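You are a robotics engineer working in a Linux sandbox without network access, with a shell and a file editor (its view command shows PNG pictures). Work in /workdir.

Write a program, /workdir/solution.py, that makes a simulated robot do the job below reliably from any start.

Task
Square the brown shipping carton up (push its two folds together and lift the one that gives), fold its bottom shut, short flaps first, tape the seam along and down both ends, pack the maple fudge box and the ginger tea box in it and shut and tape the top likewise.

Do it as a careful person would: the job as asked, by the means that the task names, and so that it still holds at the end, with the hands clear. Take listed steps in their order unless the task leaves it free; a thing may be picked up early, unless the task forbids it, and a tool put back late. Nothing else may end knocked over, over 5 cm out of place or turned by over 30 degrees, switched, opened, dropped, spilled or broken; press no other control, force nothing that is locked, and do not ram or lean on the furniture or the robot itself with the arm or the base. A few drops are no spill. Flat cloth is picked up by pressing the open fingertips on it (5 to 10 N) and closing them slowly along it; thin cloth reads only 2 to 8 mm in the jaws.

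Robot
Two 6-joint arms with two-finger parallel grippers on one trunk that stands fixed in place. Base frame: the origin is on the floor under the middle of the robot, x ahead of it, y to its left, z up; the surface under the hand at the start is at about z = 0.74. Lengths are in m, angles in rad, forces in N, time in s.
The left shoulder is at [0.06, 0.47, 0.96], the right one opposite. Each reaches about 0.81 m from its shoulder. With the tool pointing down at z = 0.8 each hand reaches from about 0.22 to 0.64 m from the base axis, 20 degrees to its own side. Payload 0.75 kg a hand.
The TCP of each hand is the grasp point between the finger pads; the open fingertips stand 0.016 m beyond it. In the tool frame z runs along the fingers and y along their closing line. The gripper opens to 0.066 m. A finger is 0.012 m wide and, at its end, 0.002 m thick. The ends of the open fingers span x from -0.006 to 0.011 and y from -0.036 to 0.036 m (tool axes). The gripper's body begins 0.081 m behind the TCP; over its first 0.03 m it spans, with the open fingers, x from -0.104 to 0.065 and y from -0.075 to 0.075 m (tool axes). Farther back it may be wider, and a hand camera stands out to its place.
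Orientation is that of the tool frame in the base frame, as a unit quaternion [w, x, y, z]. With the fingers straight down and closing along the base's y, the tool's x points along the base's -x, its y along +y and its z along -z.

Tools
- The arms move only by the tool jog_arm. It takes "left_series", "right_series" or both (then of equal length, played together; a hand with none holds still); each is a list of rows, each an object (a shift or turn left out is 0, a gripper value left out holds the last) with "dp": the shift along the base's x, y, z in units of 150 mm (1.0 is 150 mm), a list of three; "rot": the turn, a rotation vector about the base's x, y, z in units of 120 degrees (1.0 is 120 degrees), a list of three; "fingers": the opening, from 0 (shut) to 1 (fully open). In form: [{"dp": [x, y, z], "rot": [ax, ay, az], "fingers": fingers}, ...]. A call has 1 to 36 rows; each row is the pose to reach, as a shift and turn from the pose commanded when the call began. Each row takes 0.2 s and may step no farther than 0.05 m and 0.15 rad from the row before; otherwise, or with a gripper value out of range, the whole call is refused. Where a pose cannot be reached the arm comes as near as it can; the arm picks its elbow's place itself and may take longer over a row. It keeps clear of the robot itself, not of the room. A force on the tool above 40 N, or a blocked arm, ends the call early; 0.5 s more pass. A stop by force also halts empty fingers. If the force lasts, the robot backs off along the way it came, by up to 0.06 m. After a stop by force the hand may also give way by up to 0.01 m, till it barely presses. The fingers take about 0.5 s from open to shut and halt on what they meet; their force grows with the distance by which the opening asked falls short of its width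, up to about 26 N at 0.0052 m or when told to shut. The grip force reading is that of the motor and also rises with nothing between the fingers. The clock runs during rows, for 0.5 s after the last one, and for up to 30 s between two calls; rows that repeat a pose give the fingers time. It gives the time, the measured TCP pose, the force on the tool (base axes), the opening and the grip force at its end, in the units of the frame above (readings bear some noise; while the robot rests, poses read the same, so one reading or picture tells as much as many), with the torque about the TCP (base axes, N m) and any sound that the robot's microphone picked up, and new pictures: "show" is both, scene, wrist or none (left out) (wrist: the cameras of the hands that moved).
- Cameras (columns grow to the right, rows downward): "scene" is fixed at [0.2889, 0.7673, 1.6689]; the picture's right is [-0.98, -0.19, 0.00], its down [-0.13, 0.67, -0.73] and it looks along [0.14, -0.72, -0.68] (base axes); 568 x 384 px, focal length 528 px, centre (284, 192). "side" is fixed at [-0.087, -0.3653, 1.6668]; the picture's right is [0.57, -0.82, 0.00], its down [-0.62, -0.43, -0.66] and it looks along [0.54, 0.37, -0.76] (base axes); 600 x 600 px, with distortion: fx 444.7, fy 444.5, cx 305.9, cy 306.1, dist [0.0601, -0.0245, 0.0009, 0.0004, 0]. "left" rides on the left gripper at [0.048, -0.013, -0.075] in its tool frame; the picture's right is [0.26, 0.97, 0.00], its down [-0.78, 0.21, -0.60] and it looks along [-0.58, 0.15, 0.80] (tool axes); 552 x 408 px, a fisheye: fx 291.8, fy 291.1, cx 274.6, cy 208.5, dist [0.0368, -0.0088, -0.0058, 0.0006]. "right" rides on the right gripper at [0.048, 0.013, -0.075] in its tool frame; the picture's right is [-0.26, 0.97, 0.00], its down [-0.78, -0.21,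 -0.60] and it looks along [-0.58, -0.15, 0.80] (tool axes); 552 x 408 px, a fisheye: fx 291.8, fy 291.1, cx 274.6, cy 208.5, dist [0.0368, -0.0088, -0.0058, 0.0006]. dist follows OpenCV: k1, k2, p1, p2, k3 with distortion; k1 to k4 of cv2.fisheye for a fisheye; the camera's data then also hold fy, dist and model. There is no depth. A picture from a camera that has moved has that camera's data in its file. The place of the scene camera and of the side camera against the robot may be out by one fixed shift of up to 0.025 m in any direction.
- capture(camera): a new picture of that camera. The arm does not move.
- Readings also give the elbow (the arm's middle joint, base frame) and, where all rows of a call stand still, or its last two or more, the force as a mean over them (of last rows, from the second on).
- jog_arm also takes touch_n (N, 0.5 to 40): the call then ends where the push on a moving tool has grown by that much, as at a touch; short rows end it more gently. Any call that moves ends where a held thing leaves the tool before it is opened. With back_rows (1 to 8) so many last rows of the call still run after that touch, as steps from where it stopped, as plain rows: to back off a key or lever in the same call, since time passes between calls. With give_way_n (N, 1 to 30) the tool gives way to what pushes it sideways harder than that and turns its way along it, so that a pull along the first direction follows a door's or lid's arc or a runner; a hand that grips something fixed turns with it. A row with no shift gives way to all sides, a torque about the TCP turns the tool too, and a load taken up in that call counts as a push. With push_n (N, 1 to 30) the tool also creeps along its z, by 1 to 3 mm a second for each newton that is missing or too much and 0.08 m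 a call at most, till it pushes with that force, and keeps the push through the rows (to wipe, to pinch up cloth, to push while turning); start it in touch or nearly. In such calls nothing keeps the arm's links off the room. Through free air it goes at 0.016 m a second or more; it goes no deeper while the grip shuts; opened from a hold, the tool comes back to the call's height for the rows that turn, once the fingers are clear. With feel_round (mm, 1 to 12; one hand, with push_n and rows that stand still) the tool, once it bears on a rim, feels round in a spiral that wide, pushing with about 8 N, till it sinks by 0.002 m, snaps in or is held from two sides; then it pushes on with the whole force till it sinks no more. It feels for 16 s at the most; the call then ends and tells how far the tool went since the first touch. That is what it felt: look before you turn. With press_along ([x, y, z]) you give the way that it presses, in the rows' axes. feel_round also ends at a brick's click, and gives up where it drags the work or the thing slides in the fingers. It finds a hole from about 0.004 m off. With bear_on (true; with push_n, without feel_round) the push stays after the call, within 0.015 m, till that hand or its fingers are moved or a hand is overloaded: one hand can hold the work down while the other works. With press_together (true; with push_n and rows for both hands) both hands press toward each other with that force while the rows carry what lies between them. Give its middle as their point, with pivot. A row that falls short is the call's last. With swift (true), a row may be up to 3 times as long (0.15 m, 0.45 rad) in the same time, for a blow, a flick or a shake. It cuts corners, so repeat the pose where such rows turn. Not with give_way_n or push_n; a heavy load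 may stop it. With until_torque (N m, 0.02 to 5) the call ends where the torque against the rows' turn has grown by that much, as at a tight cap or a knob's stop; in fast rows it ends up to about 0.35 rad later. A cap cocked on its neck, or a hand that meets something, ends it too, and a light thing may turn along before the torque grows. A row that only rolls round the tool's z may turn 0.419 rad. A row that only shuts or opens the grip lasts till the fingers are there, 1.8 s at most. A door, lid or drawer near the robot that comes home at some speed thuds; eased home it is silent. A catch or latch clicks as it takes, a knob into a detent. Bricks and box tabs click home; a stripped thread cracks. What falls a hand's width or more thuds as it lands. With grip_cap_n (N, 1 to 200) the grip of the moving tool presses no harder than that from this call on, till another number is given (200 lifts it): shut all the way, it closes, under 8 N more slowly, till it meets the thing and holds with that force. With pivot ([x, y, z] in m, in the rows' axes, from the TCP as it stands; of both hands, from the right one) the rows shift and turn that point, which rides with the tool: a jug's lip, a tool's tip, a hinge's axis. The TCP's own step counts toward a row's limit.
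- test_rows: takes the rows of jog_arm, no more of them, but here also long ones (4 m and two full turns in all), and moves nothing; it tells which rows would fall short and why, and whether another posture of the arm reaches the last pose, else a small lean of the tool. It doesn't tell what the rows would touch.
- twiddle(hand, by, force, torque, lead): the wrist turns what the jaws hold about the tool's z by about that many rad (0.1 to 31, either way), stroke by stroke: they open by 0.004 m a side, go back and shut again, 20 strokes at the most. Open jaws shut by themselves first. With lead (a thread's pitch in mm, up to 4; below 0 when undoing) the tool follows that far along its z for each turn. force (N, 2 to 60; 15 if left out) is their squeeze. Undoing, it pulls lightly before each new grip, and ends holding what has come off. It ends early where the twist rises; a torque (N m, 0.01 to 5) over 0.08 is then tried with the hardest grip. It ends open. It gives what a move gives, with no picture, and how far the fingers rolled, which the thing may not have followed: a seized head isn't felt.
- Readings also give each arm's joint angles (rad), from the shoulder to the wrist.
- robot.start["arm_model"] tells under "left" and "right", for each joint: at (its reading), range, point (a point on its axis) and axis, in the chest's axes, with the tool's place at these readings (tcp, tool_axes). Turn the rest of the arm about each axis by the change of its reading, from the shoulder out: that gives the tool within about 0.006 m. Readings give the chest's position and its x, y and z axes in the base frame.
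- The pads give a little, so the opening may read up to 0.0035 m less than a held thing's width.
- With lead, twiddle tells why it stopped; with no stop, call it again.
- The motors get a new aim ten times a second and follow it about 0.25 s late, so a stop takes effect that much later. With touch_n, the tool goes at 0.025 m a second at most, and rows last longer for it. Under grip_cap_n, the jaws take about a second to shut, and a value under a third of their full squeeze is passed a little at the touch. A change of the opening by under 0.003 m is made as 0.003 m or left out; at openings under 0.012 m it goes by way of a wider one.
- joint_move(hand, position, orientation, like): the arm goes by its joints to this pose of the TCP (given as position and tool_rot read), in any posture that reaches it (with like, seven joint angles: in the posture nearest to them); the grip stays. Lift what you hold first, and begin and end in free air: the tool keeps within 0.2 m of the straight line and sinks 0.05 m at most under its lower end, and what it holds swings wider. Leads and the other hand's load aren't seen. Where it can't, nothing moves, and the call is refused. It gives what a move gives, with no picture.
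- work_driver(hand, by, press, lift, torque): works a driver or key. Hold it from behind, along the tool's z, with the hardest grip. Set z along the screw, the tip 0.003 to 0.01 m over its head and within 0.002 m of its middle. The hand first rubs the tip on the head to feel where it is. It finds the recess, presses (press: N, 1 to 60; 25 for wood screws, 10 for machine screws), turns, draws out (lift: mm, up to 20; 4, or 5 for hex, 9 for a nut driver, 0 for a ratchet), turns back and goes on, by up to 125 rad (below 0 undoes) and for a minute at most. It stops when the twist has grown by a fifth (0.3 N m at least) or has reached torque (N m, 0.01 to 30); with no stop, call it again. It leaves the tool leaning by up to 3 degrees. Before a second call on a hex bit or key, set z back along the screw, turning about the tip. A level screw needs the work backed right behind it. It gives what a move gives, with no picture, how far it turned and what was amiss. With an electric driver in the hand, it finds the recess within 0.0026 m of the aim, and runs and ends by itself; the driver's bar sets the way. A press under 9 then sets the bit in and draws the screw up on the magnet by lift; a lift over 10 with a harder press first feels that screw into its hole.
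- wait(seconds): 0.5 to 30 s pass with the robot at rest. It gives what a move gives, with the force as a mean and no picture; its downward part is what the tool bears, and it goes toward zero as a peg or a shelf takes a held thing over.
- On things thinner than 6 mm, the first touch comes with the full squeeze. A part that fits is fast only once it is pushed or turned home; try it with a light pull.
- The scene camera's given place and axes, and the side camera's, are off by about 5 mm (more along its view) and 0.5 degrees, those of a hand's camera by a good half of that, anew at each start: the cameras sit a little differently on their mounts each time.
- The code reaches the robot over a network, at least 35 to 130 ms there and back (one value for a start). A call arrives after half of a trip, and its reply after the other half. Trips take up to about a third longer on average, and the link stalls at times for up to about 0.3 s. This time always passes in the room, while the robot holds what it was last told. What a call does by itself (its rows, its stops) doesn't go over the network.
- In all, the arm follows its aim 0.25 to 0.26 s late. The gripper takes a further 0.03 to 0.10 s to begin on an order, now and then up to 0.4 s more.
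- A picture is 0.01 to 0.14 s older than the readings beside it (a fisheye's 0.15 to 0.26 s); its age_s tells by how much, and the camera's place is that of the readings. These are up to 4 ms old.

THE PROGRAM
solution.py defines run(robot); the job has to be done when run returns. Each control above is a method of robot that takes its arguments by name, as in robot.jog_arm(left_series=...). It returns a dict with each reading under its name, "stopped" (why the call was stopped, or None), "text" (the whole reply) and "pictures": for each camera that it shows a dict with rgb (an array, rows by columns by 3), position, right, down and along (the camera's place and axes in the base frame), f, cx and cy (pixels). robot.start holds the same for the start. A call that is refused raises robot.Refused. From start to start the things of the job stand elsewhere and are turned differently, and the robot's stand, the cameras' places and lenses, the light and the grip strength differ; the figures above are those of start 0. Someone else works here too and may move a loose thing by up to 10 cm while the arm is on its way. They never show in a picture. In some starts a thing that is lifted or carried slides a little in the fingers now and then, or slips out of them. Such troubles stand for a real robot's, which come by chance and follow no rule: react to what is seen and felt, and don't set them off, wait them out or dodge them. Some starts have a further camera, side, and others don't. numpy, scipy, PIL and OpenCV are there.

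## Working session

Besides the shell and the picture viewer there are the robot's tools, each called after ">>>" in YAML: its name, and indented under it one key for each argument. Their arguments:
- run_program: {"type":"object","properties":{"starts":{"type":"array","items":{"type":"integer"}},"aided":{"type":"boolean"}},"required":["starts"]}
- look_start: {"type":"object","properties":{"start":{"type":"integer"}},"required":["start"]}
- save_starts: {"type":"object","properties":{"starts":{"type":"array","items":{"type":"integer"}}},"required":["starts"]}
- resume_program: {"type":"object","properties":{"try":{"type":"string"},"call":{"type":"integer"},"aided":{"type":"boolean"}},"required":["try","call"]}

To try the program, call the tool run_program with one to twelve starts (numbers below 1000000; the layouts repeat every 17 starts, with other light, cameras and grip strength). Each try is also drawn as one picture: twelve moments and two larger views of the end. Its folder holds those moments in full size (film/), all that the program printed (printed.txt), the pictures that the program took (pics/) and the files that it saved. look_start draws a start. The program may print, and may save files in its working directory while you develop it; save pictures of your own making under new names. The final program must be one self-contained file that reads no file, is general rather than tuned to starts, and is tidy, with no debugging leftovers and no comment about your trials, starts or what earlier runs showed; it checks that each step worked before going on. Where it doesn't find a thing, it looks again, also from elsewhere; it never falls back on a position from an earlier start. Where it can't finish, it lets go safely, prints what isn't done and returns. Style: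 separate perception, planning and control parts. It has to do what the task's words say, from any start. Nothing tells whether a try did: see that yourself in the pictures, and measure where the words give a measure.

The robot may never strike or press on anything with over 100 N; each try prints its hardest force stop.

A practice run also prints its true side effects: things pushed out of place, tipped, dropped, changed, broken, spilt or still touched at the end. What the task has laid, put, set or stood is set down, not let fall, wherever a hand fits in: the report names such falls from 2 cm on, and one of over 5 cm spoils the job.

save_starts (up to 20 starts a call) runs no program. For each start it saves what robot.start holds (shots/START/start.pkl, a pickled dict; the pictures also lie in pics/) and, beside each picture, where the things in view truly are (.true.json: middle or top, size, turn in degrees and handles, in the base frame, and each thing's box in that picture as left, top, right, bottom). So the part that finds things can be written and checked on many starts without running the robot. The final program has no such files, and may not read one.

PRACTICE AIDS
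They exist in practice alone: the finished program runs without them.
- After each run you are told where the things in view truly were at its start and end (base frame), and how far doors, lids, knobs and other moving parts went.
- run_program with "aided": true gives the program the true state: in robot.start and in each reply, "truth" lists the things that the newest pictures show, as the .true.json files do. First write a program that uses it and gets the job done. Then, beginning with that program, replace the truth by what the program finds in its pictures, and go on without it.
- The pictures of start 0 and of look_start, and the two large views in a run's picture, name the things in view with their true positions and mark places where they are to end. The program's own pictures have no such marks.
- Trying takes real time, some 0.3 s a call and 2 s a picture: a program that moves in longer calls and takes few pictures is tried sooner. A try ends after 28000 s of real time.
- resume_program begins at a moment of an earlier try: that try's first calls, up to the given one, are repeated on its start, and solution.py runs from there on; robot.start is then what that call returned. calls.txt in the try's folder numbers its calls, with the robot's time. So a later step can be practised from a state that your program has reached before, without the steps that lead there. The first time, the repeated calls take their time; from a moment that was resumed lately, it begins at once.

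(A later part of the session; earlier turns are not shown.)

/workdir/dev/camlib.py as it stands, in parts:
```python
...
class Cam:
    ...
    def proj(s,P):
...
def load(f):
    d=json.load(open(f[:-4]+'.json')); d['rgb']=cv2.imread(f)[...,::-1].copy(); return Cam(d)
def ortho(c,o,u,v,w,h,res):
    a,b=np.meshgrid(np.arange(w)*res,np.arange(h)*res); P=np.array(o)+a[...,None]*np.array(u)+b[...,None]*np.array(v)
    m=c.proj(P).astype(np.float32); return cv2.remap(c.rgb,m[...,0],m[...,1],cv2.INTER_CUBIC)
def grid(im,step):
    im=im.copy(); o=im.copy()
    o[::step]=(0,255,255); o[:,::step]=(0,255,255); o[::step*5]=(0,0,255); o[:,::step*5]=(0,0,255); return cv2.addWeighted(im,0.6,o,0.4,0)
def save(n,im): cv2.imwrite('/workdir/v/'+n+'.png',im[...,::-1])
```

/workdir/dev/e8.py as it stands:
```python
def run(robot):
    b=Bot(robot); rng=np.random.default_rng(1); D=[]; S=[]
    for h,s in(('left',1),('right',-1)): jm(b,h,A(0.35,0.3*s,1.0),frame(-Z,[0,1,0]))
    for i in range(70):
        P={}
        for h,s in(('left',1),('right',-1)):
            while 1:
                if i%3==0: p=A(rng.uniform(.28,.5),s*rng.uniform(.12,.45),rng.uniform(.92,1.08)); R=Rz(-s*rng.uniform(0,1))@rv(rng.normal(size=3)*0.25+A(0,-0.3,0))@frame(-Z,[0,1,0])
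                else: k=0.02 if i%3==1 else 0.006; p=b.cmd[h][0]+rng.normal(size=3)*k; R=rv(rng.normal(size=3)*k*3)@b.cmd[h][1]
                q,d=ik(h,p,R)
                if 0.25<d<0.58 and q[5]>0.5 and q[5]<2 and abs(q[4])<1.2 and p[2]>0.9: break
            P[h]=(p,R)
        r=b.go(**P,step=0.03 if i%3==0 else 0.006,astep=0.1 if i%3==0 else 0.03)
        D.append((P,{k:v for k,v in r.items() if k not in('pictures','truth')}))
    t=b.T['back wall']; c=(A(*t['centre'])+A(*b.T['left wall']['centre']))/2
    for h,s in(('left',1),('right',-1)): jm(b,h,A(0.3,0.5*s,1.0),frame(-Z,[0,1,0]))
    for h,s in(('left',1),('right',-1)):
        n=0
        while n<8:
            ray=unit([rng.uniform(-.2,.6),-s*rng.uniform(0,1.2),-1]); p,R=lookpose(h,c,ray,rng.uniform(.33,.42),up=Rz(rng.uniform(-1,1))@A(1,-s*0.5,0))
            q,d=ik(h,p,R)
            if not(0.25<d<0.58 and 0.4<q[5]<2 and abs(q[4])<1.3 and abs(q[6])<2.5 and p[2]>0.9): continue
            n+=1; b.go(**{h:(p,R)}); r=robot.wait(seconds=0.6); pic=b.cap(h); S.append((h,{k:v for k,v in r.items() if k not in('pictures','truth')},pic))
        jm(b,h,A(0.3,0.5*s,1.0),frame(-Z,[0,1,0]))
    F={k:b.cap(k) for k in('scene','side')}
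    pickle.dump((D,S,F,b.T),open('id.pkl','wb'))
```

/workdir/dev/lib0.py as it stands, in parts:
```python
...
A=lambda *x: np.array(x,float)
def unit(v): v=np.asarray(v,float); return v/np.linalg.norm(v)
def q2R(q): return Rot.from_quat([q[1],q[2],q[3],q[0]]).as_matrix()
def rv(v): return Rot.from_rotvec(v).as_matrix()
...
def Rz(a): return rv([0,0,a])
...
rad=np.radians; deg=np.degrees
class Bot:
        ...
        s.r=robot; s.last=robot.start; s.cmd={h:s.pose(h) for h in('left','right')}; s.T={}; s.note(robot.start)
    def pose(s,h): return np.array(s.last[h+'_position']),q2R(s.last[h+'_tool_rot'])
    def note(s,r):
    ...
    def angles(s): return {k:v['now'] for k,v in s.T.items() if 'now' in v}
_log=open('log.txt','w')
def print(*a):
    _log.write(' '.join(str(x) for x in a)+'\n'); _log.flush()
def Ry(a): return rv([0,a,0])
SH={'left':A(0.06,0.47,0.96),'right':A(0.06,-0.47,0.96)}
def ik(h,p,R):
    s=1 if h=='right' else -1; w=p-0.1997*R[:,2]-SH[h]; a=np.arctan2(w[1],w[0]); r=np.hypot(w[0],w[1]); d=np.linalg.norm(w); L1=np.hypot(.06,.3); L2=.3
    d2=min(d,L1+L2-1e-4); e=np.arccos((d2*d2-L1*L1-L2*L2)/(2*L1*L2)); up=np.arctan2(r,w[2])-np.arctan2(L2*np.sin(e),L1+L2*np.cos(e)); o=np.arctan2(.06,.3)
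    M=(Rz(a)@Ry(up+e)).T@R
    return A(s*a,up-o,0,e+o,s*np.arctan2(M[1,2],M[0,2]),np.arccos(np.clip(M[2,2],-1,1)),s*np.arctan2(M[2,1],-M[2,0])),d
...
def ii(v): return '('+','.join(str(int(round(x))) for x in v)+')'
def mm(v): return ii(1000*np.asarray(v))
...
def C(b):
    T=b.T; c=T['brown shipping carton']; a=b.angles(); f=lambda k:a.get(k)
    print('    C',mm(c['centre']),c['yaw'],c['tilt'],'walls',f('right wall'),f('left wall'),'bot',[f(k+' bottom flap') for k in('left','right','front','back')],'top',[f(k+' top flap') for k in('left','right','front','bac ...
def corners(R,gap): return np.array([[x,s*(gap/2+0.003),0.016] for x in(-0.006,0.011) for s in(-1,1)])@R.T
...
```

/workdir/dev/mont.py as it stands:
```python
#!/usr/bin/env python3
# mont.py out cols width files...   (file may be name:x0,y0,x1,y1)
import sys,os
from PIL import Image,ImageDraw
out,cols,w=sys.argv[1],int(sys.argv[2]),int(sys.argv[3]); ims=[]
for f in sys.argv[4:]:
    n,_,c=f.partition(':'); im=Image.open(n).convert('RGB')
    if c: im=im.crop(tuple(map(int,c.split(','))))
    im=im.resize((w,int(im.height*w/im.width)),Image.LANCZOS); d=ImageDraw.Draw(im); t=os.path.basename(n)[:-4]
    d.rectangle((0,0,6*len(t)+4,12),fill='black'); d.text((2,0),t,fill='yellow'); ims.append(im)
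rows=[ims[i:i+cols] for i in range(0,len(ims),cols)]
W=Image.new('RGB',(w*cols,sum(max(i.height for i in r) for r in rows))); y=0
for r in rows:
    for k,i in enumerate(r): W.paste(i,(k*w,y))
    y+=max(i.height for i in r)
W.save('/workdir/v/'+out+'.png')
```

```bash
cd /workdir/dev && cat > id1.py <<'E'
exec(open('lib0.py').read().replace("_log=open('log.txt','w')","import sys;_log=sys.stdout"))
for run in('010_start16','010_start13','010_start4'):
    D,S,F,T=pickle.load(open(f'../runs/{run}/id.pkl','rb'))
    print(run, open(f'../runs/{run}/log.txt').read().count('!'))
    for h in('left','right'):
        qc=np.array([ik(h,*P[h])[0] for P,r in D]); qm=np.array([ik(h,A(*r[h+'_position']),q2R(r[h+'_tool_rot']))[0] for P,r in D]); qr=np.array([r[h+'_joint angles'] for P,r in D])
        e=(qr-qc)*1000; dq=np.diff(qc,axis=0,prepend=qc[:1]); o=''
        for j in(0,1,3,4,5,6):
            a=e[dq[:,j]>0.03,j]; c=e[dq[:,j]<-0.03,j]; o+=f' | j{j} +{a.mean():.1f}±{a.std():.1f} -{c.mean():.1f}±{c.std():.1f}'
        print(h[0],o,ii(1000*(qm-qr).std(0)))
E
python3 id1.py; cd ../runs/010_start16/pics; /workdir/dev/mont.py a 4 400 $(ls *left.png | tail -8 | head -4) $(ls *right.png | tail -4)
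```

```text
010_start16 0
l  | j0 +-3.4±2.2 -2.9±2.2 | j1 +4.1±3.1 -22.6±7.6 | j3 +0.1±5.9 -16.0±3.4 | j4 +-2.4±3.0 -5.4±2.6 | j5 +-4.6±3.8 -3.4±4.1 | j6 +-5.2±3.0 -3.1±3.2 (1,1,0,1,1,1,1)
r  | j0 +-1.8±2.8 -3.6±3.8 | j1 +5.6±3.7 -19.2±8.4 | j3 +-2.7±3.8 -15.3±4.2 | j4 +-7.2±3.9 -5.4±4.8 | j5 +-4.3±3.6 -3.9±4.8 | j6 +-3.3±5.1 -3.9±5.8 (1,1,0,1,1,1,2)
010_start13 0
l  | j0 +-3.0±1.8 -0.6±2.5 | j1 +4.0±2.7 -22.5±8.1 | j3 +0.5±5.9 -15.8±3.2 | j4 +-2.5±3.7 -6.1±4.4 | j5 +-4.3±4.2 -4.2±3.6 | j6 +-4.8±3.5 -0.9±3.5 (1,1,0,1,1,1,1)
r  | j0 +-3.0±3.2 -5.4±4.6 | j1 +4.3±2.8 -18.9±8.7 | j3 +-3.1±4.7 -16.5±5.4 | j4 +-7.0±5.2 -4.3±4.1 | j5 +-3.3±4.1 -3.1±4.1 | j6 +-2.9±4.5 -5.7±4.3 (1,1,0,1,1,1,2)
010_start4 0
l  | j0 +-3.3±2.5 -2.1±2.0 | j1 +4.0±2.0 -23.1±8.4 | j3 +1.0±6.4 -15.6±4.5 | j4 +-3.6±3.8 -5.6±3.8 | j5 +-4.8±3.7 -4.6±4.7 | j6 +-5.4±3.9 -3.2±3.4 (1,1,0,1,1,1,2)
r  | j0 +-1.1±3.2 -3.4±3.2 | j1 +4.8±3.8 -19.4±9.0 | j3 +-2.0±4.8 -14.6±4.2 | j4 +-6.5±3.7 -2.8±4.3 | j5 +-3.9±3.0 -4.5±4.5 | j6 +-2.7±4.4 -5.4±4.5 (1,1,0,1,1,1,2)
```

View /workdir/v/a.png

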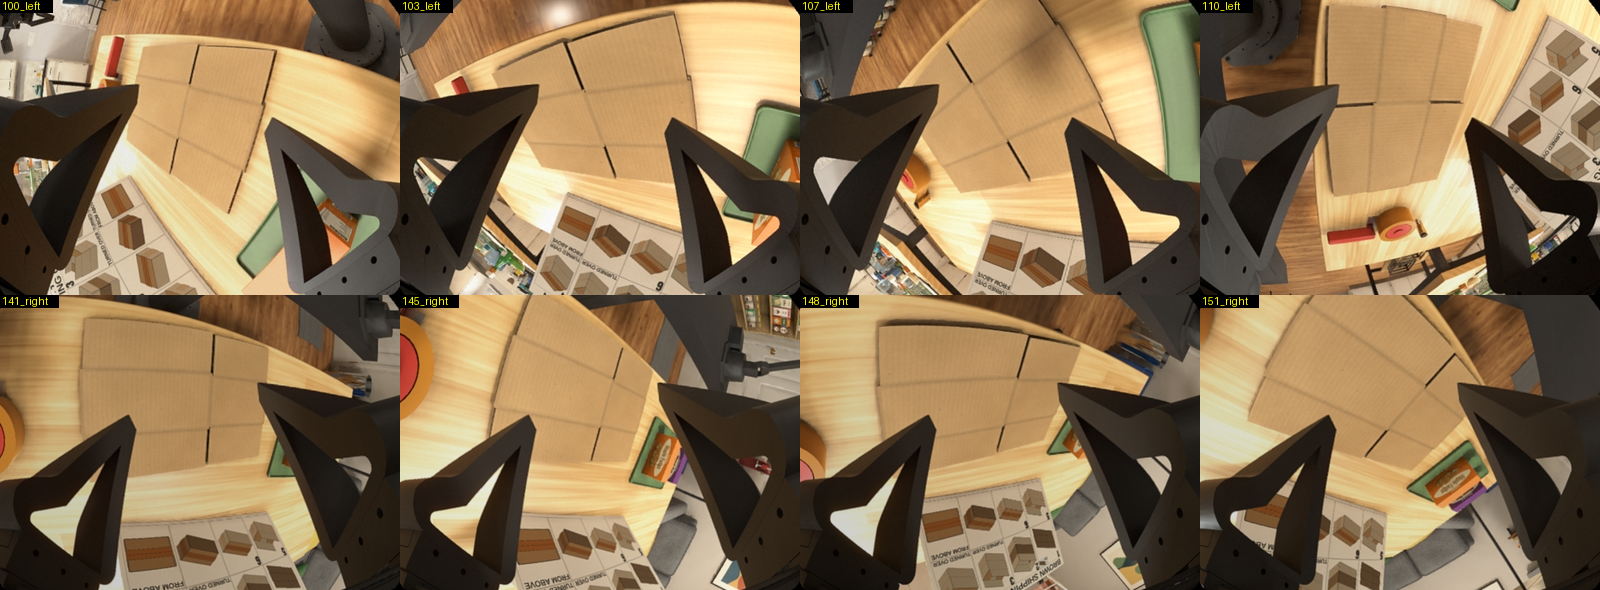

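```bash
cd /workdir/dev && cat > id2.py <<'E'
exec(open('lib0.py').read().replace("_log=open('log.txt','w')","import sys;_log=sys.stdout"))
from camlib import *
from scipy.optimize import least_squares
runs=('010_start16','010_start13','010_start4'); DD=[pickle.load(open(f'../runs/{r}/id.pkl','rb')) for r in runs]
def arms(h,p,R):
    q,_=ik(h,p,R); s=1 if h=='right' else -1; rdir=A(np.cos(s*q[0]),np.sin(s*q[0]),0)
    a=0.06*np.cos(q[1])+0.3*np.sin(q[1]); f=0.3*np.sin(q[1]+q[3]); t=0.2*R[:,2]@rdir
    return q,a,f,t
seq=[[(*arms(h,*P[h]),A(*r[h+'_joint angles'])) for P,r in D] for D,_,_,_ in DD for h in('left','right')]
for j in(0,1,3,4,5,6):
    def res(x):
        o=[]
        for S in seq:
            cur=S[0][4][j]
            for q,a,f,t,m in S[1:]:
                g=(a*x[4] if j==1 else 0)+(f if j in(1,3) else 0)+(0.3*t if j in(1,3,5) else 0); mid=q[j]+x[0]+x[1]*g; w=abs(x[2]+x[3]*abs(g))
                o.append(np.clip(cur,mid-w,mid+w)-m[j]); cur=m[j]
        return np.r_[np.array(o)*1000,x[:4]*10,x[4]-1.5]
    r=least_squares(res,[0,0.02,0.004,0.01,1.5]); print(j,r.x,r.fun.std().round(2))
def flat(T):
    a=A(*T['left wall']['centre']); b=A(*T['back wall']['pivot']); u=b-a; u[2]=0; u=unit(u); v=A(-u[1],u[0],0); o=(a-0.075*u+b-0.37*u)/2; o[2]=0.74
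    P=lambda x,y,z:o+x*u+y*v+z*Z; S=[]
    for s in(1,-1):
        S+=[(P(.16,s*.126,.0122),P(.36,s*.126,.0122)),(P(.01,s*.1225,.0073),P(.14,s*.1225,.012)),(P(.367,s*.055,.0122),P(.367,s*.12,.0122)),(P(.004,s*.055,.007),P(.004,s*.12,.007))]
    return o,u,v
def feats(c,o,u,v):
    im=ortho(c,o-0.03*u+0.16*v+0.012*Z,u,-v,430,320,0.001); return im
def hp(im):
    g=np.log(im.astype(np.float32).mean(2)+10); return np.clip(cv2.GaussianBlur(g,(0,0),1.2)-cv2.GaussianBlur(g,(0,0),5),-.05,.05)
L=[]
for (D,S,F,T),run in zip(DD,runs):
    o,u,v=flat(T); L.append(np.hstack([grid(feats(Cam(S[i][2]),o,u,v),10) for i in(0,5,8,13)]))
    L.append(np.hstack([grid(feats(Cam(p),o,u,v),10) for p in (S[3][2],S[11][2],F['scene'],F['side'])]))
M=np.vstack(L[:4])
for i in range(4):
    for j in range(4):
        x,y=j*430,i*320; cv2.rectangle(M,(x+30,y+160-126),(x+400,y+160+126),(255,0,0)); cv2.line(M,(x+180,y+110),(x+180,y+210),(255,0,0))
save('a',M)
E
python3 id2.py
```

```text
0 [0.0001 0.     0.0029 0.     1.5   ] 2.77
1 [-0.0069  0.0607 -0.0033  0.0391  0.7963] 4.29
3 [-0.0109  0.0616  0.0145 -0.0226  1.5   ] 4.85
4 [-0.0001  0.      0.0041  0.      1.5   ] 4.39
5 [-0.0005  0.0776  0.004  -0.0334  1.5   ] 3.72
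6 [-0.0002  0.      0.0035  0.      1.5   ] 4.3
```

View /workdir/v/a.png

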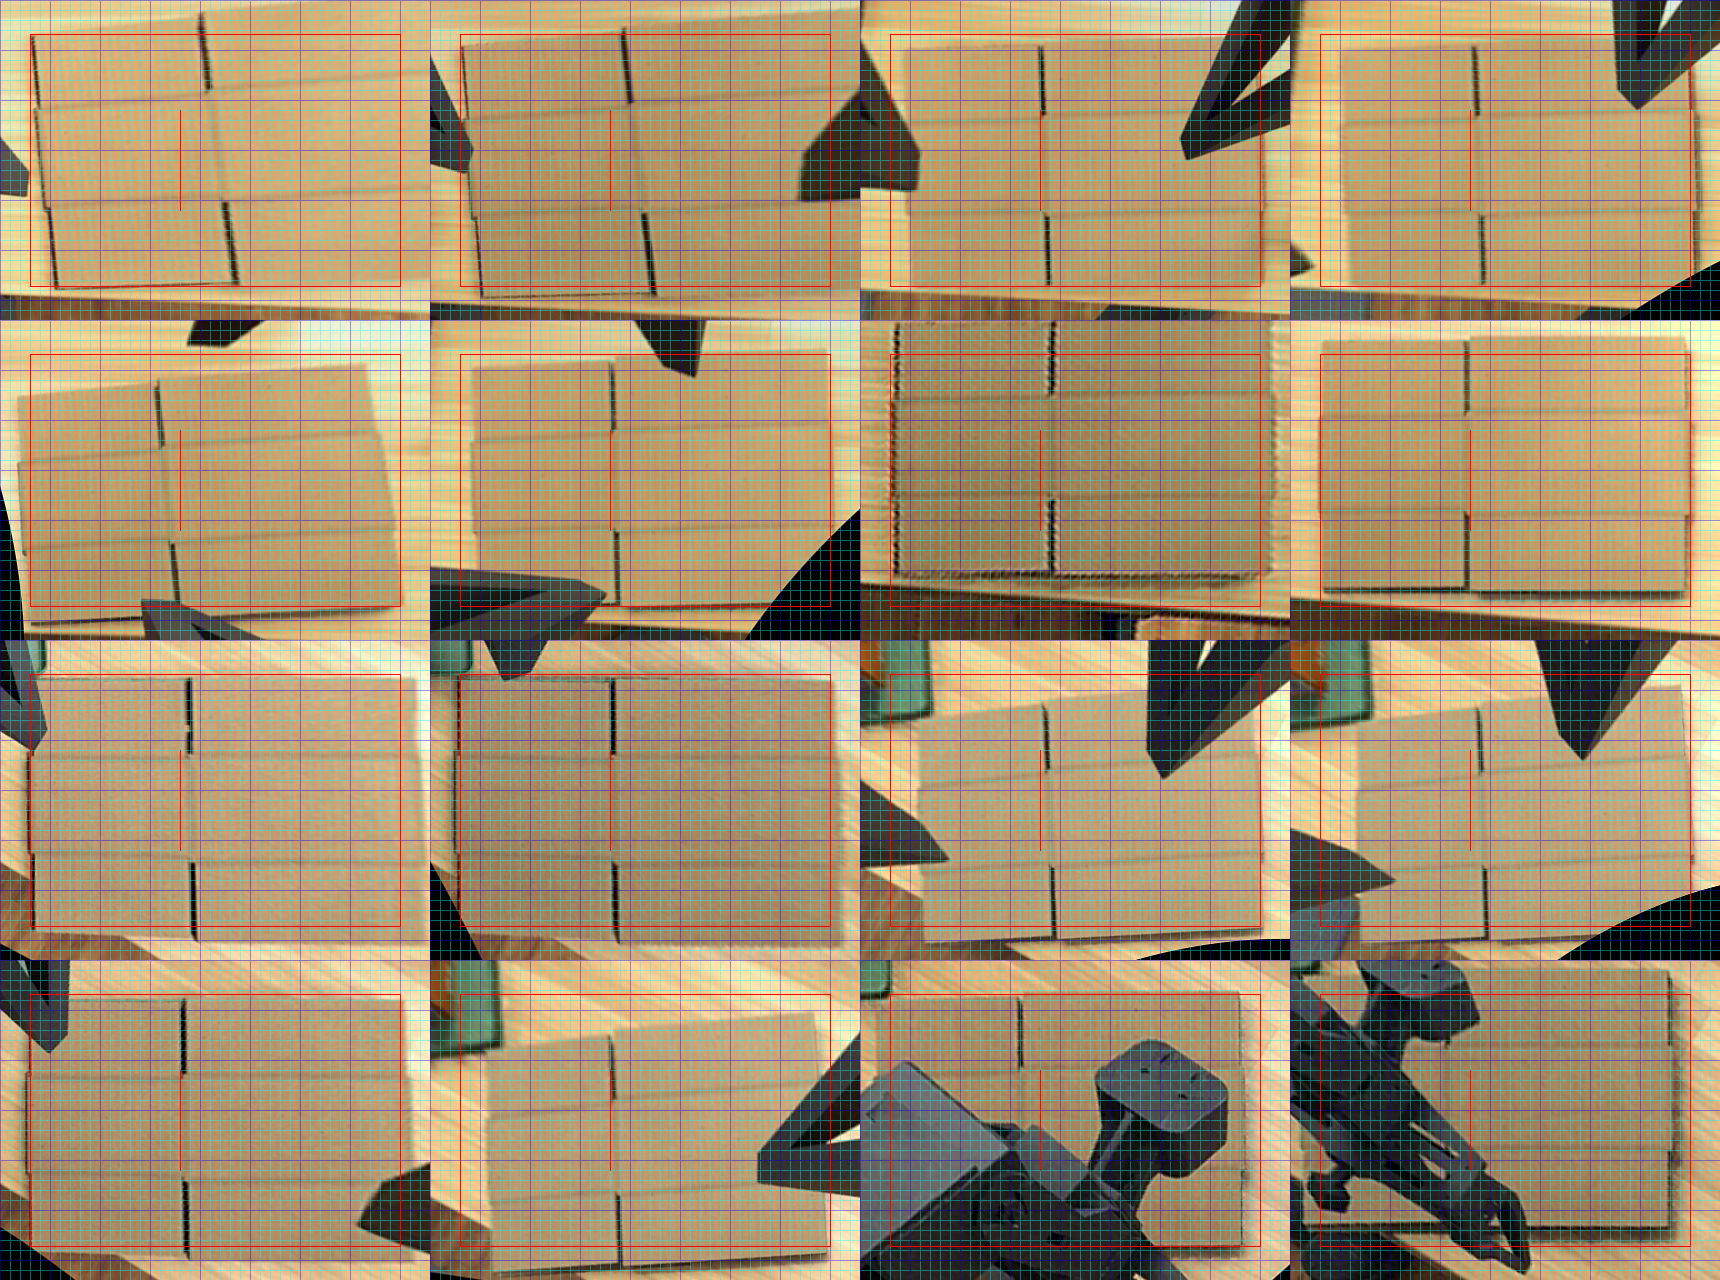

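```bash
cd /workdir/dev && cat > id3.py <<'E'
exec(open('lib0.py').read().replace("_log=open('log.txt','w')","import sys;_log=sys.stdout"))
from camlib import *
import copy
from scipy.optimize import least_squares
runs=('010_start16','010_start13','010_start4'); DD=[pickle.load(open(f'../runs/{r}/id.pkl','rb')) for r in runs]
def flat(T):
    a=A(*T['left wall']['centre']); b=A(*T['back wall']['pivot']); u=b-a; u[2]=0; u=unit(u); v=A(-u[1],u[0],0); o=(a-0.075*u+b-0.37*u)/2; o[2]=0.74
    P=lambda x,y:o+x*u+y*v+min(.0122,.007+x*.035)*Z; S=[(P(.15,-.04),P(.15,.04),u,0)]
    for s in(1,-1):
        S+=[(P(.15,s*.058),P(.15,s*.115),u,0),(P(.01,s*.047),P(.14,s*.047),v,0),(P(.16,s*.0505),P(.36,s*.0505),v,0)]
        S+=[(P(.16,s*.1255),P(.36,s*.1255),s*v,1),(P(.01,s*.122),P(.14,s*.122),s*v,1),(P(.367,s*.055),P(.367,s*.12),u,1),(P(.003,s*.055),P(.003,s*.12),-u,1)]
    X=[];N=[];K=[]
    for a,b,n,k in S:
        for t in np.linspace(0,1,int(np.linalg.norm(b-a)/.008)): X.append(a+(b-a)*t);N.append(n);K.append(k)
    return np.array(X),np.array(N),np.array(K)
def moved(c,x): d=copy.copy(c); d.p=c.p+x[:3]; d.R=rv(x[3:])@c.R; return d
def samp(g,uv): sh=uv.shape[:-1]; uv=uv.reshape(sh[0],-1,2).astype(np.float32); return cv2.remap(g,uv[...,0],uv[...,1],cv2.INTER_LINEAR,borderMode=cv2.BORDER_REPLICATE).reshape(sh)
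def resp(g,uv,n,K):
    a,m,b=samp(g,uv-2.5*n),samp(g,uv),samp(g,uv+2.5*n); return np.where(K==0,np.minimum(a,b)-m,(samp(g,uv+n)-samp(g,uv-n))*.4)
def fit(c,X,N,K):
    g0=np.log(c.rgb.astype(np.float32).mean(2)+10); g=cv2.GaussianBlur(g0,(0,0),1.0); rng=np.random.default_rng(0)
    ok=cv2.dilate(cv2.erode((g0<np.log(80)).astype(np.uint8),np.ones((7,7))),np.ones((17,17))).astype(np.float32)
    def geo(d):
        uv=d.proj(X); t=d.proj(X+np.cross(N,Z)*.002)-uv; n=np.c_[-t[:,1],t[:,0]]; n/=np.linalg.norm(n,axis=1,keepdims=True); n*=np.sign(((d.proj(X+N*.002)-uv)*n).sum(1))[:,None]; return uv,n
    best=(-1,None); sh=np.stack(np.meshgrid(np.arange(-36,37,2),np.arange(-36,37,2)),-1).reshape(-1,1,2); ax=unit(X.mean(0)-c.p)
    for a in np.arange(-7,7.1,1):
      for dz in(-.02,-.01,0,.01,.02):
        uv,n=geo(moved(c,np.r_[ax*dz,ax*rad(a)])); sc=np.clip(resp(g,uv+sh,n,K),0,.03).mean(1); i=sc.argmax()
        if sc[i]>best[0]: best=(sc[i],uv+sh[i])
    x=least_squares(lambda x:np.r_[(moved(c,x).proj(X)-best[1]).ravel(),x[:3]*2000],np.zeros(6)).x
    for w in(8,6,4,3,2):
        uv,n=geo(moved(c,x)); o=np.arange(-w,w+.1,.25); r=resp(g,uv+o[:,None,None]*n,n,K); tg=uv+o[r.argmax(0)][:,None]*n
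        m=(r.max(0)>.012)&(samp(ok,tg[:,None])[:,0]<.5)&(tg>3).all(1)&(tg<A(*g.shape[::-1])-3).all(1); wt=np.where(K==0,1,.4)*m
        s=least_squares(lambda x:((moved(c,x).proj(X)-tg)*n).sum(1)*wt,x,loss='cauchy',f_scale=w/6,x_scale=.01); x=s.x
    return x,m.mean(),np.median(abs(s.fun[m]))
if __name__=='__main__':
  OUT=[]
  for (D,S,F,T),run in zip(DD,runs):
    X,N,K=flat(T); print(run)
    for h,r,pic in S:
        c=Cam(pic); x,m,e=fit(c,X,N,K); p,R=A(*r[h+'_position']),q2R(r[h+'_tool_rot']); dp=rv(x[3:])@(p-c.p)+c.p+x[:3]-p
        print(h[0],'tcp',mm(dp),'intool',mm(R.T@dp),'rot tool',deg(R.T@x[3:]).round(1),f'{m:.2f} {e:.2f}',ii(deg(A(*r[h+'_joint angles'])[[0,1,3,4,5,6]]))); OUT.append((run,h,r,pic,x))
  pickle.dump(OUT,open('id3.pkl','wb'))
E
python3 id3.py
```

```text
010_start16
l tcp (-4,-8,-17) intool (-1,10,16) rot tool [-4.4  1.   3.9] 0.95 0.24 (20,23,101,65,71,-13)
l tcp (-2,-8,-5) intool (0,-4,9) rot tool [-3.9 -0.3  5.2] 0.67 0.22 (44,18,98,35,47,0)
l tcp (-2,-9,-5) intool (-4,-3,10) rot tool [-5.1  2.   2.6] 0.70 0.24 (32,40,63,39,81,-21)
l tcp (-1,-11,2) intool (-11,0,-2) rot tool [-4.2  0.8  3.8] 0.82 0.19 (63,27,69,-14,76,-23)
l tcp (0,-7,-13) intool (-3,5,13) rot tool [-3.4  2.3  3. ] 0.81 0.21 (26,36,68,40,84,-35)
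l tcp (0,-7,-16) intool (-4,7,16) rot tool [-4.2  0.3  3.7] 0.90 0.23 (27,26,86,51,72,-4)
l tcp (-2,-6,-16) intool (-4,8,15) rot tool [-4.3 -0.3  3.5] 0.86 0.25 (28,39,73,56,74,5)
l tcp (0,-8,-15) intool (-4,7,15) rot tool [-3.8  1.9  2.4] 0.82 0.22 (21,39,65,47,91,-25)
r tcp (2,1,3) intool (-1,3,-3) rot tool [-0.7 -0.8  1.3] 0.74 0.26 (12,45,54,41,107,-3)
r tcp (0,0,3) intool (0,2,-2) rot tool [-0.4 -1.   1.7] 0.75 0.17 (15,-1,126,54,57,-13)
r tcp (1,5,-1) intool (-3,2,4) rot tool [-0.6 -1.3  1.3] 0.89 0.33 (7,27,90,44,87,-32)
r tcp (-3,0,3) intool (1,2,-3) rot tool [-0.7 -0.8  1.5] 0.72 0.20 (46,19,74,-4,91,-26)
r tcp (-1,1,1) intool (0,2,0) rot tool [-0.7 -1.1  1.4] 0.80 0.27 (19,30,65,30,100,-10)
r tcp (0,3,3) intool (-3,3,-1) rot tool [-0.5 -0.9  1.4] 0.77 0.28 (5,43,52,37,113,-38)
r tcp (0,4,0) intool (-2,3,2) rot tool [-0.3 -1.1  1.9] 0.74 0.22 (20,-4,122,36,57,-33)
r tcp (-2,1,3) intool (-1,3,-2) rot tool [-0.3 -1.1  1.7] 0.75 0.21 (21,16,93,24,75,-50)
010_start13
l tcp (0,-5,-8) intool (-3,4,8) rot tool [-1.1 -0.7  0.3] 0.91 0.23 (30,29,90,67,65,-5)
l tcp (3,-4,-7) intool (-3,1,8) rot tool [-0.5 -1.   0.8] 0.81 0.25 (51,28,80,29,49,12)
l tcp (-1,-7,-7) intool (-3,1,10) rot tool [-1.3 -0.6  0.1] 0.89 0.24 (33,48,46,40,87,-23)
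l tcp (1,-6,-7) intool (-4,1,9) rot tool [-1.1 -0.9  0.2] 0.83 0.26 (35,35,71,50,71,6)
l tcp (0,-5,-7) intool (-3,2,8) rot tool [-0.8 -1.1  0.2] 0.78 0.24 (35,50,52,54,74,18)
l tcp (2,-9,-8) intool (-6,2,10) rot tool [-1.  -0.3 -0.1] 0.89 0.24 (29,51,45,48,91,-13)
l tcp (0,-7,-3) intool (-6,-1,4) rot tool [-1.3 -0.4  0.5] 0.80 0.25 (66,35,64,-17,67,-24)
l tcp (1,-5,-4) intool (-3,-1,6) rot tool [-1.  -1.   0.6] 0.81 0.22 (53,26,79,18,54,3)
r tcp (3,-1,5) intool (-1,-1,-5) rot tool [-1.  -2.8  2.4] 0.65 0.17 (10,13,97,23,78,-60)
r tcp (3,-3,6) intool (-1,2,-7) rot tool [-2.3 -2.1  1.6] 0.70 0.11 (-4,15,94,37,95,-26)
r tcp (1,0,4) intool (0,0,-4) rot tool [-2.3 -1.6  1.8] 0.64 0.20 (28,24,73,8,94,-28)
r tcp (4,-2,4) intool (-4,0,-5) rot tool [-1.2 -3.   1.8] 0.75 0.15 (-9,18,104,41,86,-52)
r tcp (-4,0,0) intool (2,3,-1) rot tool [-2.6 -0.4  1.8] 0.68 0.18 (58,17,84,-21,89,-8)
r tcp (2,0,4) intool (-2,0,-4) rot tool [ 0.4 -3.2  2.2] 0.64 0.19 (5,23,90,26,81,-80)
r tcp (0,-1,3) intool (1,0,-3) rot tool [-2.4 -1.1  0.9] 0.64 0.22 (26,34,50,13,113,-12)
r tcp (3,-2,6) intool (-3,-1,-6) rot tool [-0.9 -2.3  3.1] 0.63 0.19 (6,-5,124,33,61,-54)
010_start4
l tcp (3,-4,-4) intool (-4,1,5) rot tool [ 0.4  0.5 -3.1] 0.98 0.21 (32,29,90,67,64,-5)
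l tcp (0,-1,1) intool (0,-1,0) rot tool [-0.3  0.2 -4. ] 0.73 0.21 (53,29,79,28,48,14)
l tcp (-1,-2,1) intool (-1,-2,0) rot tool [-0.5  0.2 -3.5] 0.89 0.25 (35,48,47,40,85,-22)
l tcp (2,-2,-4) intool (-3,2,4) rot tool [ 0.3  0.5 -3.3] 0.93 0.25 (36,34,72,50,69,7)
l tcp (1,0,-3) intool (-2,2,2) rot tool [ 0.3  0.7 -3.4] 0.87 0.20 (37,51,52,55,73,19)
l tcp (1,-1,-1) intool (-1,1,1) rot tool [ 0.   0.2 -3.5] 0.92 0.20 (30,51,46,48,89,-12)
l tcp (1,-1,0) intool (-1,1,0) rot tool [-0.3  0.3 -4.2] 0.80 0.17 (67,36,61,-17,68,-22)
l tcp (5,-1,-3) intool (-4,3,3) rot tool [ 0.2  0.3 -3.9] 0.83 0.26 (55,28,77,17,54,5)
r tcp (2,1,3) intool (-2,-1,-3) rot tool [-2.6 -3.1  0.6] 0.76 0.20 (8,11,100,23,78,-62)
r tcp (0,5,1) intool (-2,4,2) rot tool [-3.6 -2.  -0.8] 0.87 0.33 (-6,13,96,36,95,-28)
r tcp (-2,-3,1) intool (3,1,-1) rot tool [-3.7 -1.5 -0.2] 0.77 0.26 (27,21,77,8,92,-29)
r tcp (5,2,3) intool (-6,2,-2) rot tool [-3.  -3.3 -0.3] 0.84 0.29 (-11,16,106,40,86,-54)
r tcp (-3,-8,-2) intool (8,1,4) rot tool [-4.   0.5  0.3] 0.74 0.19 (58,15,88,-21,88,-8)
r tcp (3,2,4) intool (-4,-1,-3) rot tool [-1.3 -3.8  0.3] 0.83 0.23 (4,21,92,26,81,-82)
r tcp (-8,-1,-2) intool (6,3,4) rot tool [-2.7 -1.1 -1.1] 0.86 0.31 (25,30,57,12,110,-13)
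r tcp (4,6,0) intool (-7,1,3) rot tool [-2.1 -2.8  1.5] 0.84 0.26 (4,-7,126,33,63,-56)
```

```bash
cd /workdir/dev && cat > id4.py <<'E'
from id3 import *
OUT=pickle.load(open('id3.pkl','rb'))
def fk(h,q):
    s=1 if h=='right' else -1; B=Rz(s*q[0]); R=B@Ry(q[1]+q[3])@Rz(s*q[4])@Ry(q[5])@Rz(s*q[6])
    return SH[h]+B@(Ry(q[1])@A(.06,0,.3)+Ry(q[1]+q[3])@A(0,0,.3))+.1997*R[:,2],R
J=[0,1,3,4,5,6]
G={}
for run,h,r,pic,x in OUT:
    X,N,K=flat(DD[runs.index(run)][3]); c=Cam(pic); p,R=A(*r[h+'_position']),q2R(r[h+'_tool_rot']); X=X[::6]; uv=moved(c,x).proj(X)
    G.setdefault((run,h),[]).append((c,p,R,ik(h,p,R)[0],X,uv))
def model(h,c,p,R,q,x,k):
    s=1 if h=='right' else -1; rdir=A(np.cos(s*q[0]),np.sin(s*q[0]),0)
    a=0.06*np.cos(q[1])+0.3*np.sin(q[1]); f=0.3*np.sin(q[1]+q[3]); M=np.cross(R[:,2],-Z); F=Rz(s*q[0])@Ry(q[1]+q[3]); t=.2*R[:,2]@rdir
    d=np.zeros(7); d[J]=x[:6]; d[1]+=k[0]*(1.5*a+f+.3*t); d[3]+=k[1]*(f+.3*t); d[4]+=k[2]*s*M@F[:,2]; d[5]+=k[3]*M@(F@Rz(s*q[4]))[:,1]
    p2,R2=fk(h,q+d); p2=p2+x[12:15]; e=copy.copy(c); e.p=p2+R2@(R.T@(c.p-p)+x[6:9]); e.R=R2@rv(x[9:12])@R.T@c.R; return e,p2-p
for name,sb,sm,sk in(('M1',1e-5,.002,1e-6),('M1 free mount',1e-5,.02,1e-6),('M2 base',.02,.002,1e-6),('M3 grav',1e-5,.002,.05)):
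    sig=np.r_[[.04]*6,[sm]*3,[.004]*3,[sb]*3]; keys=list(G)
    def res1(key,x,k): return np.r_[np.concatenate([(model(key[1],*g[:4],x,k)[0].proj(g[4])-g[5]).ravel() for g in G[key]])/2,x/sig]
    k=np.zeros(4); xs=[least_squares(lambda x:res1(key,x,k),np.zeros(15),x_scale=sig).x for key in keys]
    if sk>1e-3:
        s=least_squares(lambda y:np.concatenate([res1(key,y[15*i:15*i+15],y[-4:]) for i,key in enumerate(keys)]+[y[-4:]/sk]),np.r_[np.concatenate(xs),k],x_scale=np.r_[np.tile(sig,6),[sk]*4],max_nfev=6); xs=s.x[:-4].reshape(6,15); k=s.x[-4:]
    print(name,k)
    for key,x in zip(keys,xs): print(key[0][9:],key[1][0],'rms px %.2f'%(2*res1(key,x,k)[:-15].std()),deg(x[:6]).round(1),mm(x[6:9]),deg(x[9:12]).round(1),mm(x[12:]),'tcp',mm(np.mean([model(key[1],*g[:4],x,k)[1] for g in G[key]],0)))
E
python3 id4.py
```

```text
M1 [0. 0. 0. 0.]
16 l rms px 0.63 [ 1.3  0.3 -0.2 -3.8 -0.9 -1.5] (-5,-3,3) [-0.5 -0.   0.1] (0,0,0) tcp (-3,-1,-9)
16 r rms px 0.59 [-0.3 -0.3  0.3  0.6 -0.   1.4] (-2,2,1) [-0.  -0.5 -0. ] (0,0,0) tcp (-1,-1,1)
13 l rms px 0.34 [ 0.3 -0.1  0.3 -0.8 -0.7  0.2] (-3,0,5) [-0.2 -0.3  0. ] (0,0,0) tcp (0,-1,-2)
13 r rms px 0.32 [-0.9 -0.1  0.3  2.5 -0.2  1.1] (1,0,-3) [ 0.1 -0.2  0. ] (0,0,0) tcp (1,1,2)
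4 l rms px 0.53 [-0.1  0.3 -0.8  0.3  0.7  3.6] (-1,1,2) [-0.4  0.1 -0. ] (0,0,0) tcp (1,-1,2)
4 r rms px 0.64 [-1.4 -0.1 -0.3  3.3  1.4 -1.1] (0,-2,5) [-0.1 -0.2  0. ] (0,0,0) tcp (0,0,6)
M1 free mount [0. 0. 0. 0.]
16 l rms px 0.62 [ 1.3  0.3 -0.1 -3.8 -0.9 -1.5] (-6,-3,4) [-0.6 -0.   0. ] (0,0,0) tcp (-3,-1,-9)
16 r rms px 0.60 [-0.3 -0.3  0.4  0.6 -0.   1.4] (-2,2,1) [ 0.  -0.4  0. ] (0,0,0) tcp (-1,-1,2)
13 l rms px 0.33 [ 0.3 -0.2  0.4 -0.8 -0.7  0.2] (-3,0,6) [-0.2 -0.3 -0. ] (0,0,0) tcp (-1,-1,-2)
13 r rms px 0.32 [-0.9 -0.   0.2  2.5 -0.2  1.1] (1,0,-3) [ 0.1 -0.2  0. ] (0,0,0) tcp (2,1,2)
4 l rms px 0.53 [-0.1  0.3 -0.8  0.3  0.7  3.6] (-1,1,2) [-0.4  0.1 -0. ] (0,0,0) tcp (1,0,2)
4 r rms px 0.63 [-1.4 -0.2 -0.2  3.2  1.3 -1.1] (0,-2,5) [-0.1 -0.3 -0. ] (0,0,0) tcp (0,0,7)
M2 base [0. 0. 0. 0.]
16 l rms px 0.61 [ 1.2  0.3  0.1 -3.9 -0.8 -1.6] (-4,-3,1) [-0.5 -0.2  0.1] (0,-4,-1) tcp (-3,-3,-11)
16 r rms px 0.57 [-0.7 -0.6  0.4  0.6  0.1  1.1] (-3,1,0) [ 0.  -0.4 -0. ] (-2,3,-2) tcp (-2,0,1)
13 l rms px 0.34 [ 0.1 -0.   0.2 -0.8 -0.7  0. ] (-3,0,5) [-0.2 -0.2  0. ] (-2,-1,0) tcp (-1,-1,-2)
13 r rms px 0.24 [-0.9  0.   0.2  2.5 -0.4  1. ] (0,-1,-1) [ 0.  -0.2  0. ] (-2,-1,2) tcp (0,0,4)
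4 l rms px 0.51 [ 0.  -0.1 -0.6  0.3  0.8  3.9] (-1,1,2) [-0.3 -0.  -0. ] (2,1,-4) tcp (1,0,1)
4 r rms px 0.62 [-1.1 -0.3 -0.2  3.3  1.5 -0.9] (1,-1,3) [-0.  -0.3  0. ] (3,-1,-3) tcp (1,0,5)
M3 grav [ 0.0021 -0.0057  0.0007  0.0026]
16 l rms px 0.62 [ 1.3  0.2 -0.  -3.8 -0.8 -1.4] (-5,-3,4) [-0.5 -0.   0.1] (0,0,0) tcp (-3,-1,-9)
16 r rms px 0.58 [-0.3 -0.4  0.5  0.6  0.   1.4] (-2,2,1) [-0.  -0.5 -0. ] (0,0,0) tcp (-1,-1,2)
13 l rms px 0.34 [ 0.3 -0.2  0.4 -0.8 -0.7  0.2] (-3,0,6) [-0.2 -0.3  0. ] (0,0,0) tcp (-1,-1,-1)
13 r rms px 0.33 [-0.9 -0.2  0.4  2.5 -0.2  1.1] (1,0,-3) [ 0.1 -0.2  0. ] (0,0,0) tcp (1,1,2)
4 l rms px 0.52 [-0.1  0.2 -0.7  0.3  0.7  3.7] (-1,1,3) [-0.3  0.1 -0. ] (0,0,0) tcp (1,0,2)
4 r rms px 0.64 [-1.4 -0.2 -0.1  3.3  1.4 -1.1] (0,-2,5) [-0.1 -0.2  0. ] (0,0,0) tcp (0,0,7)
```

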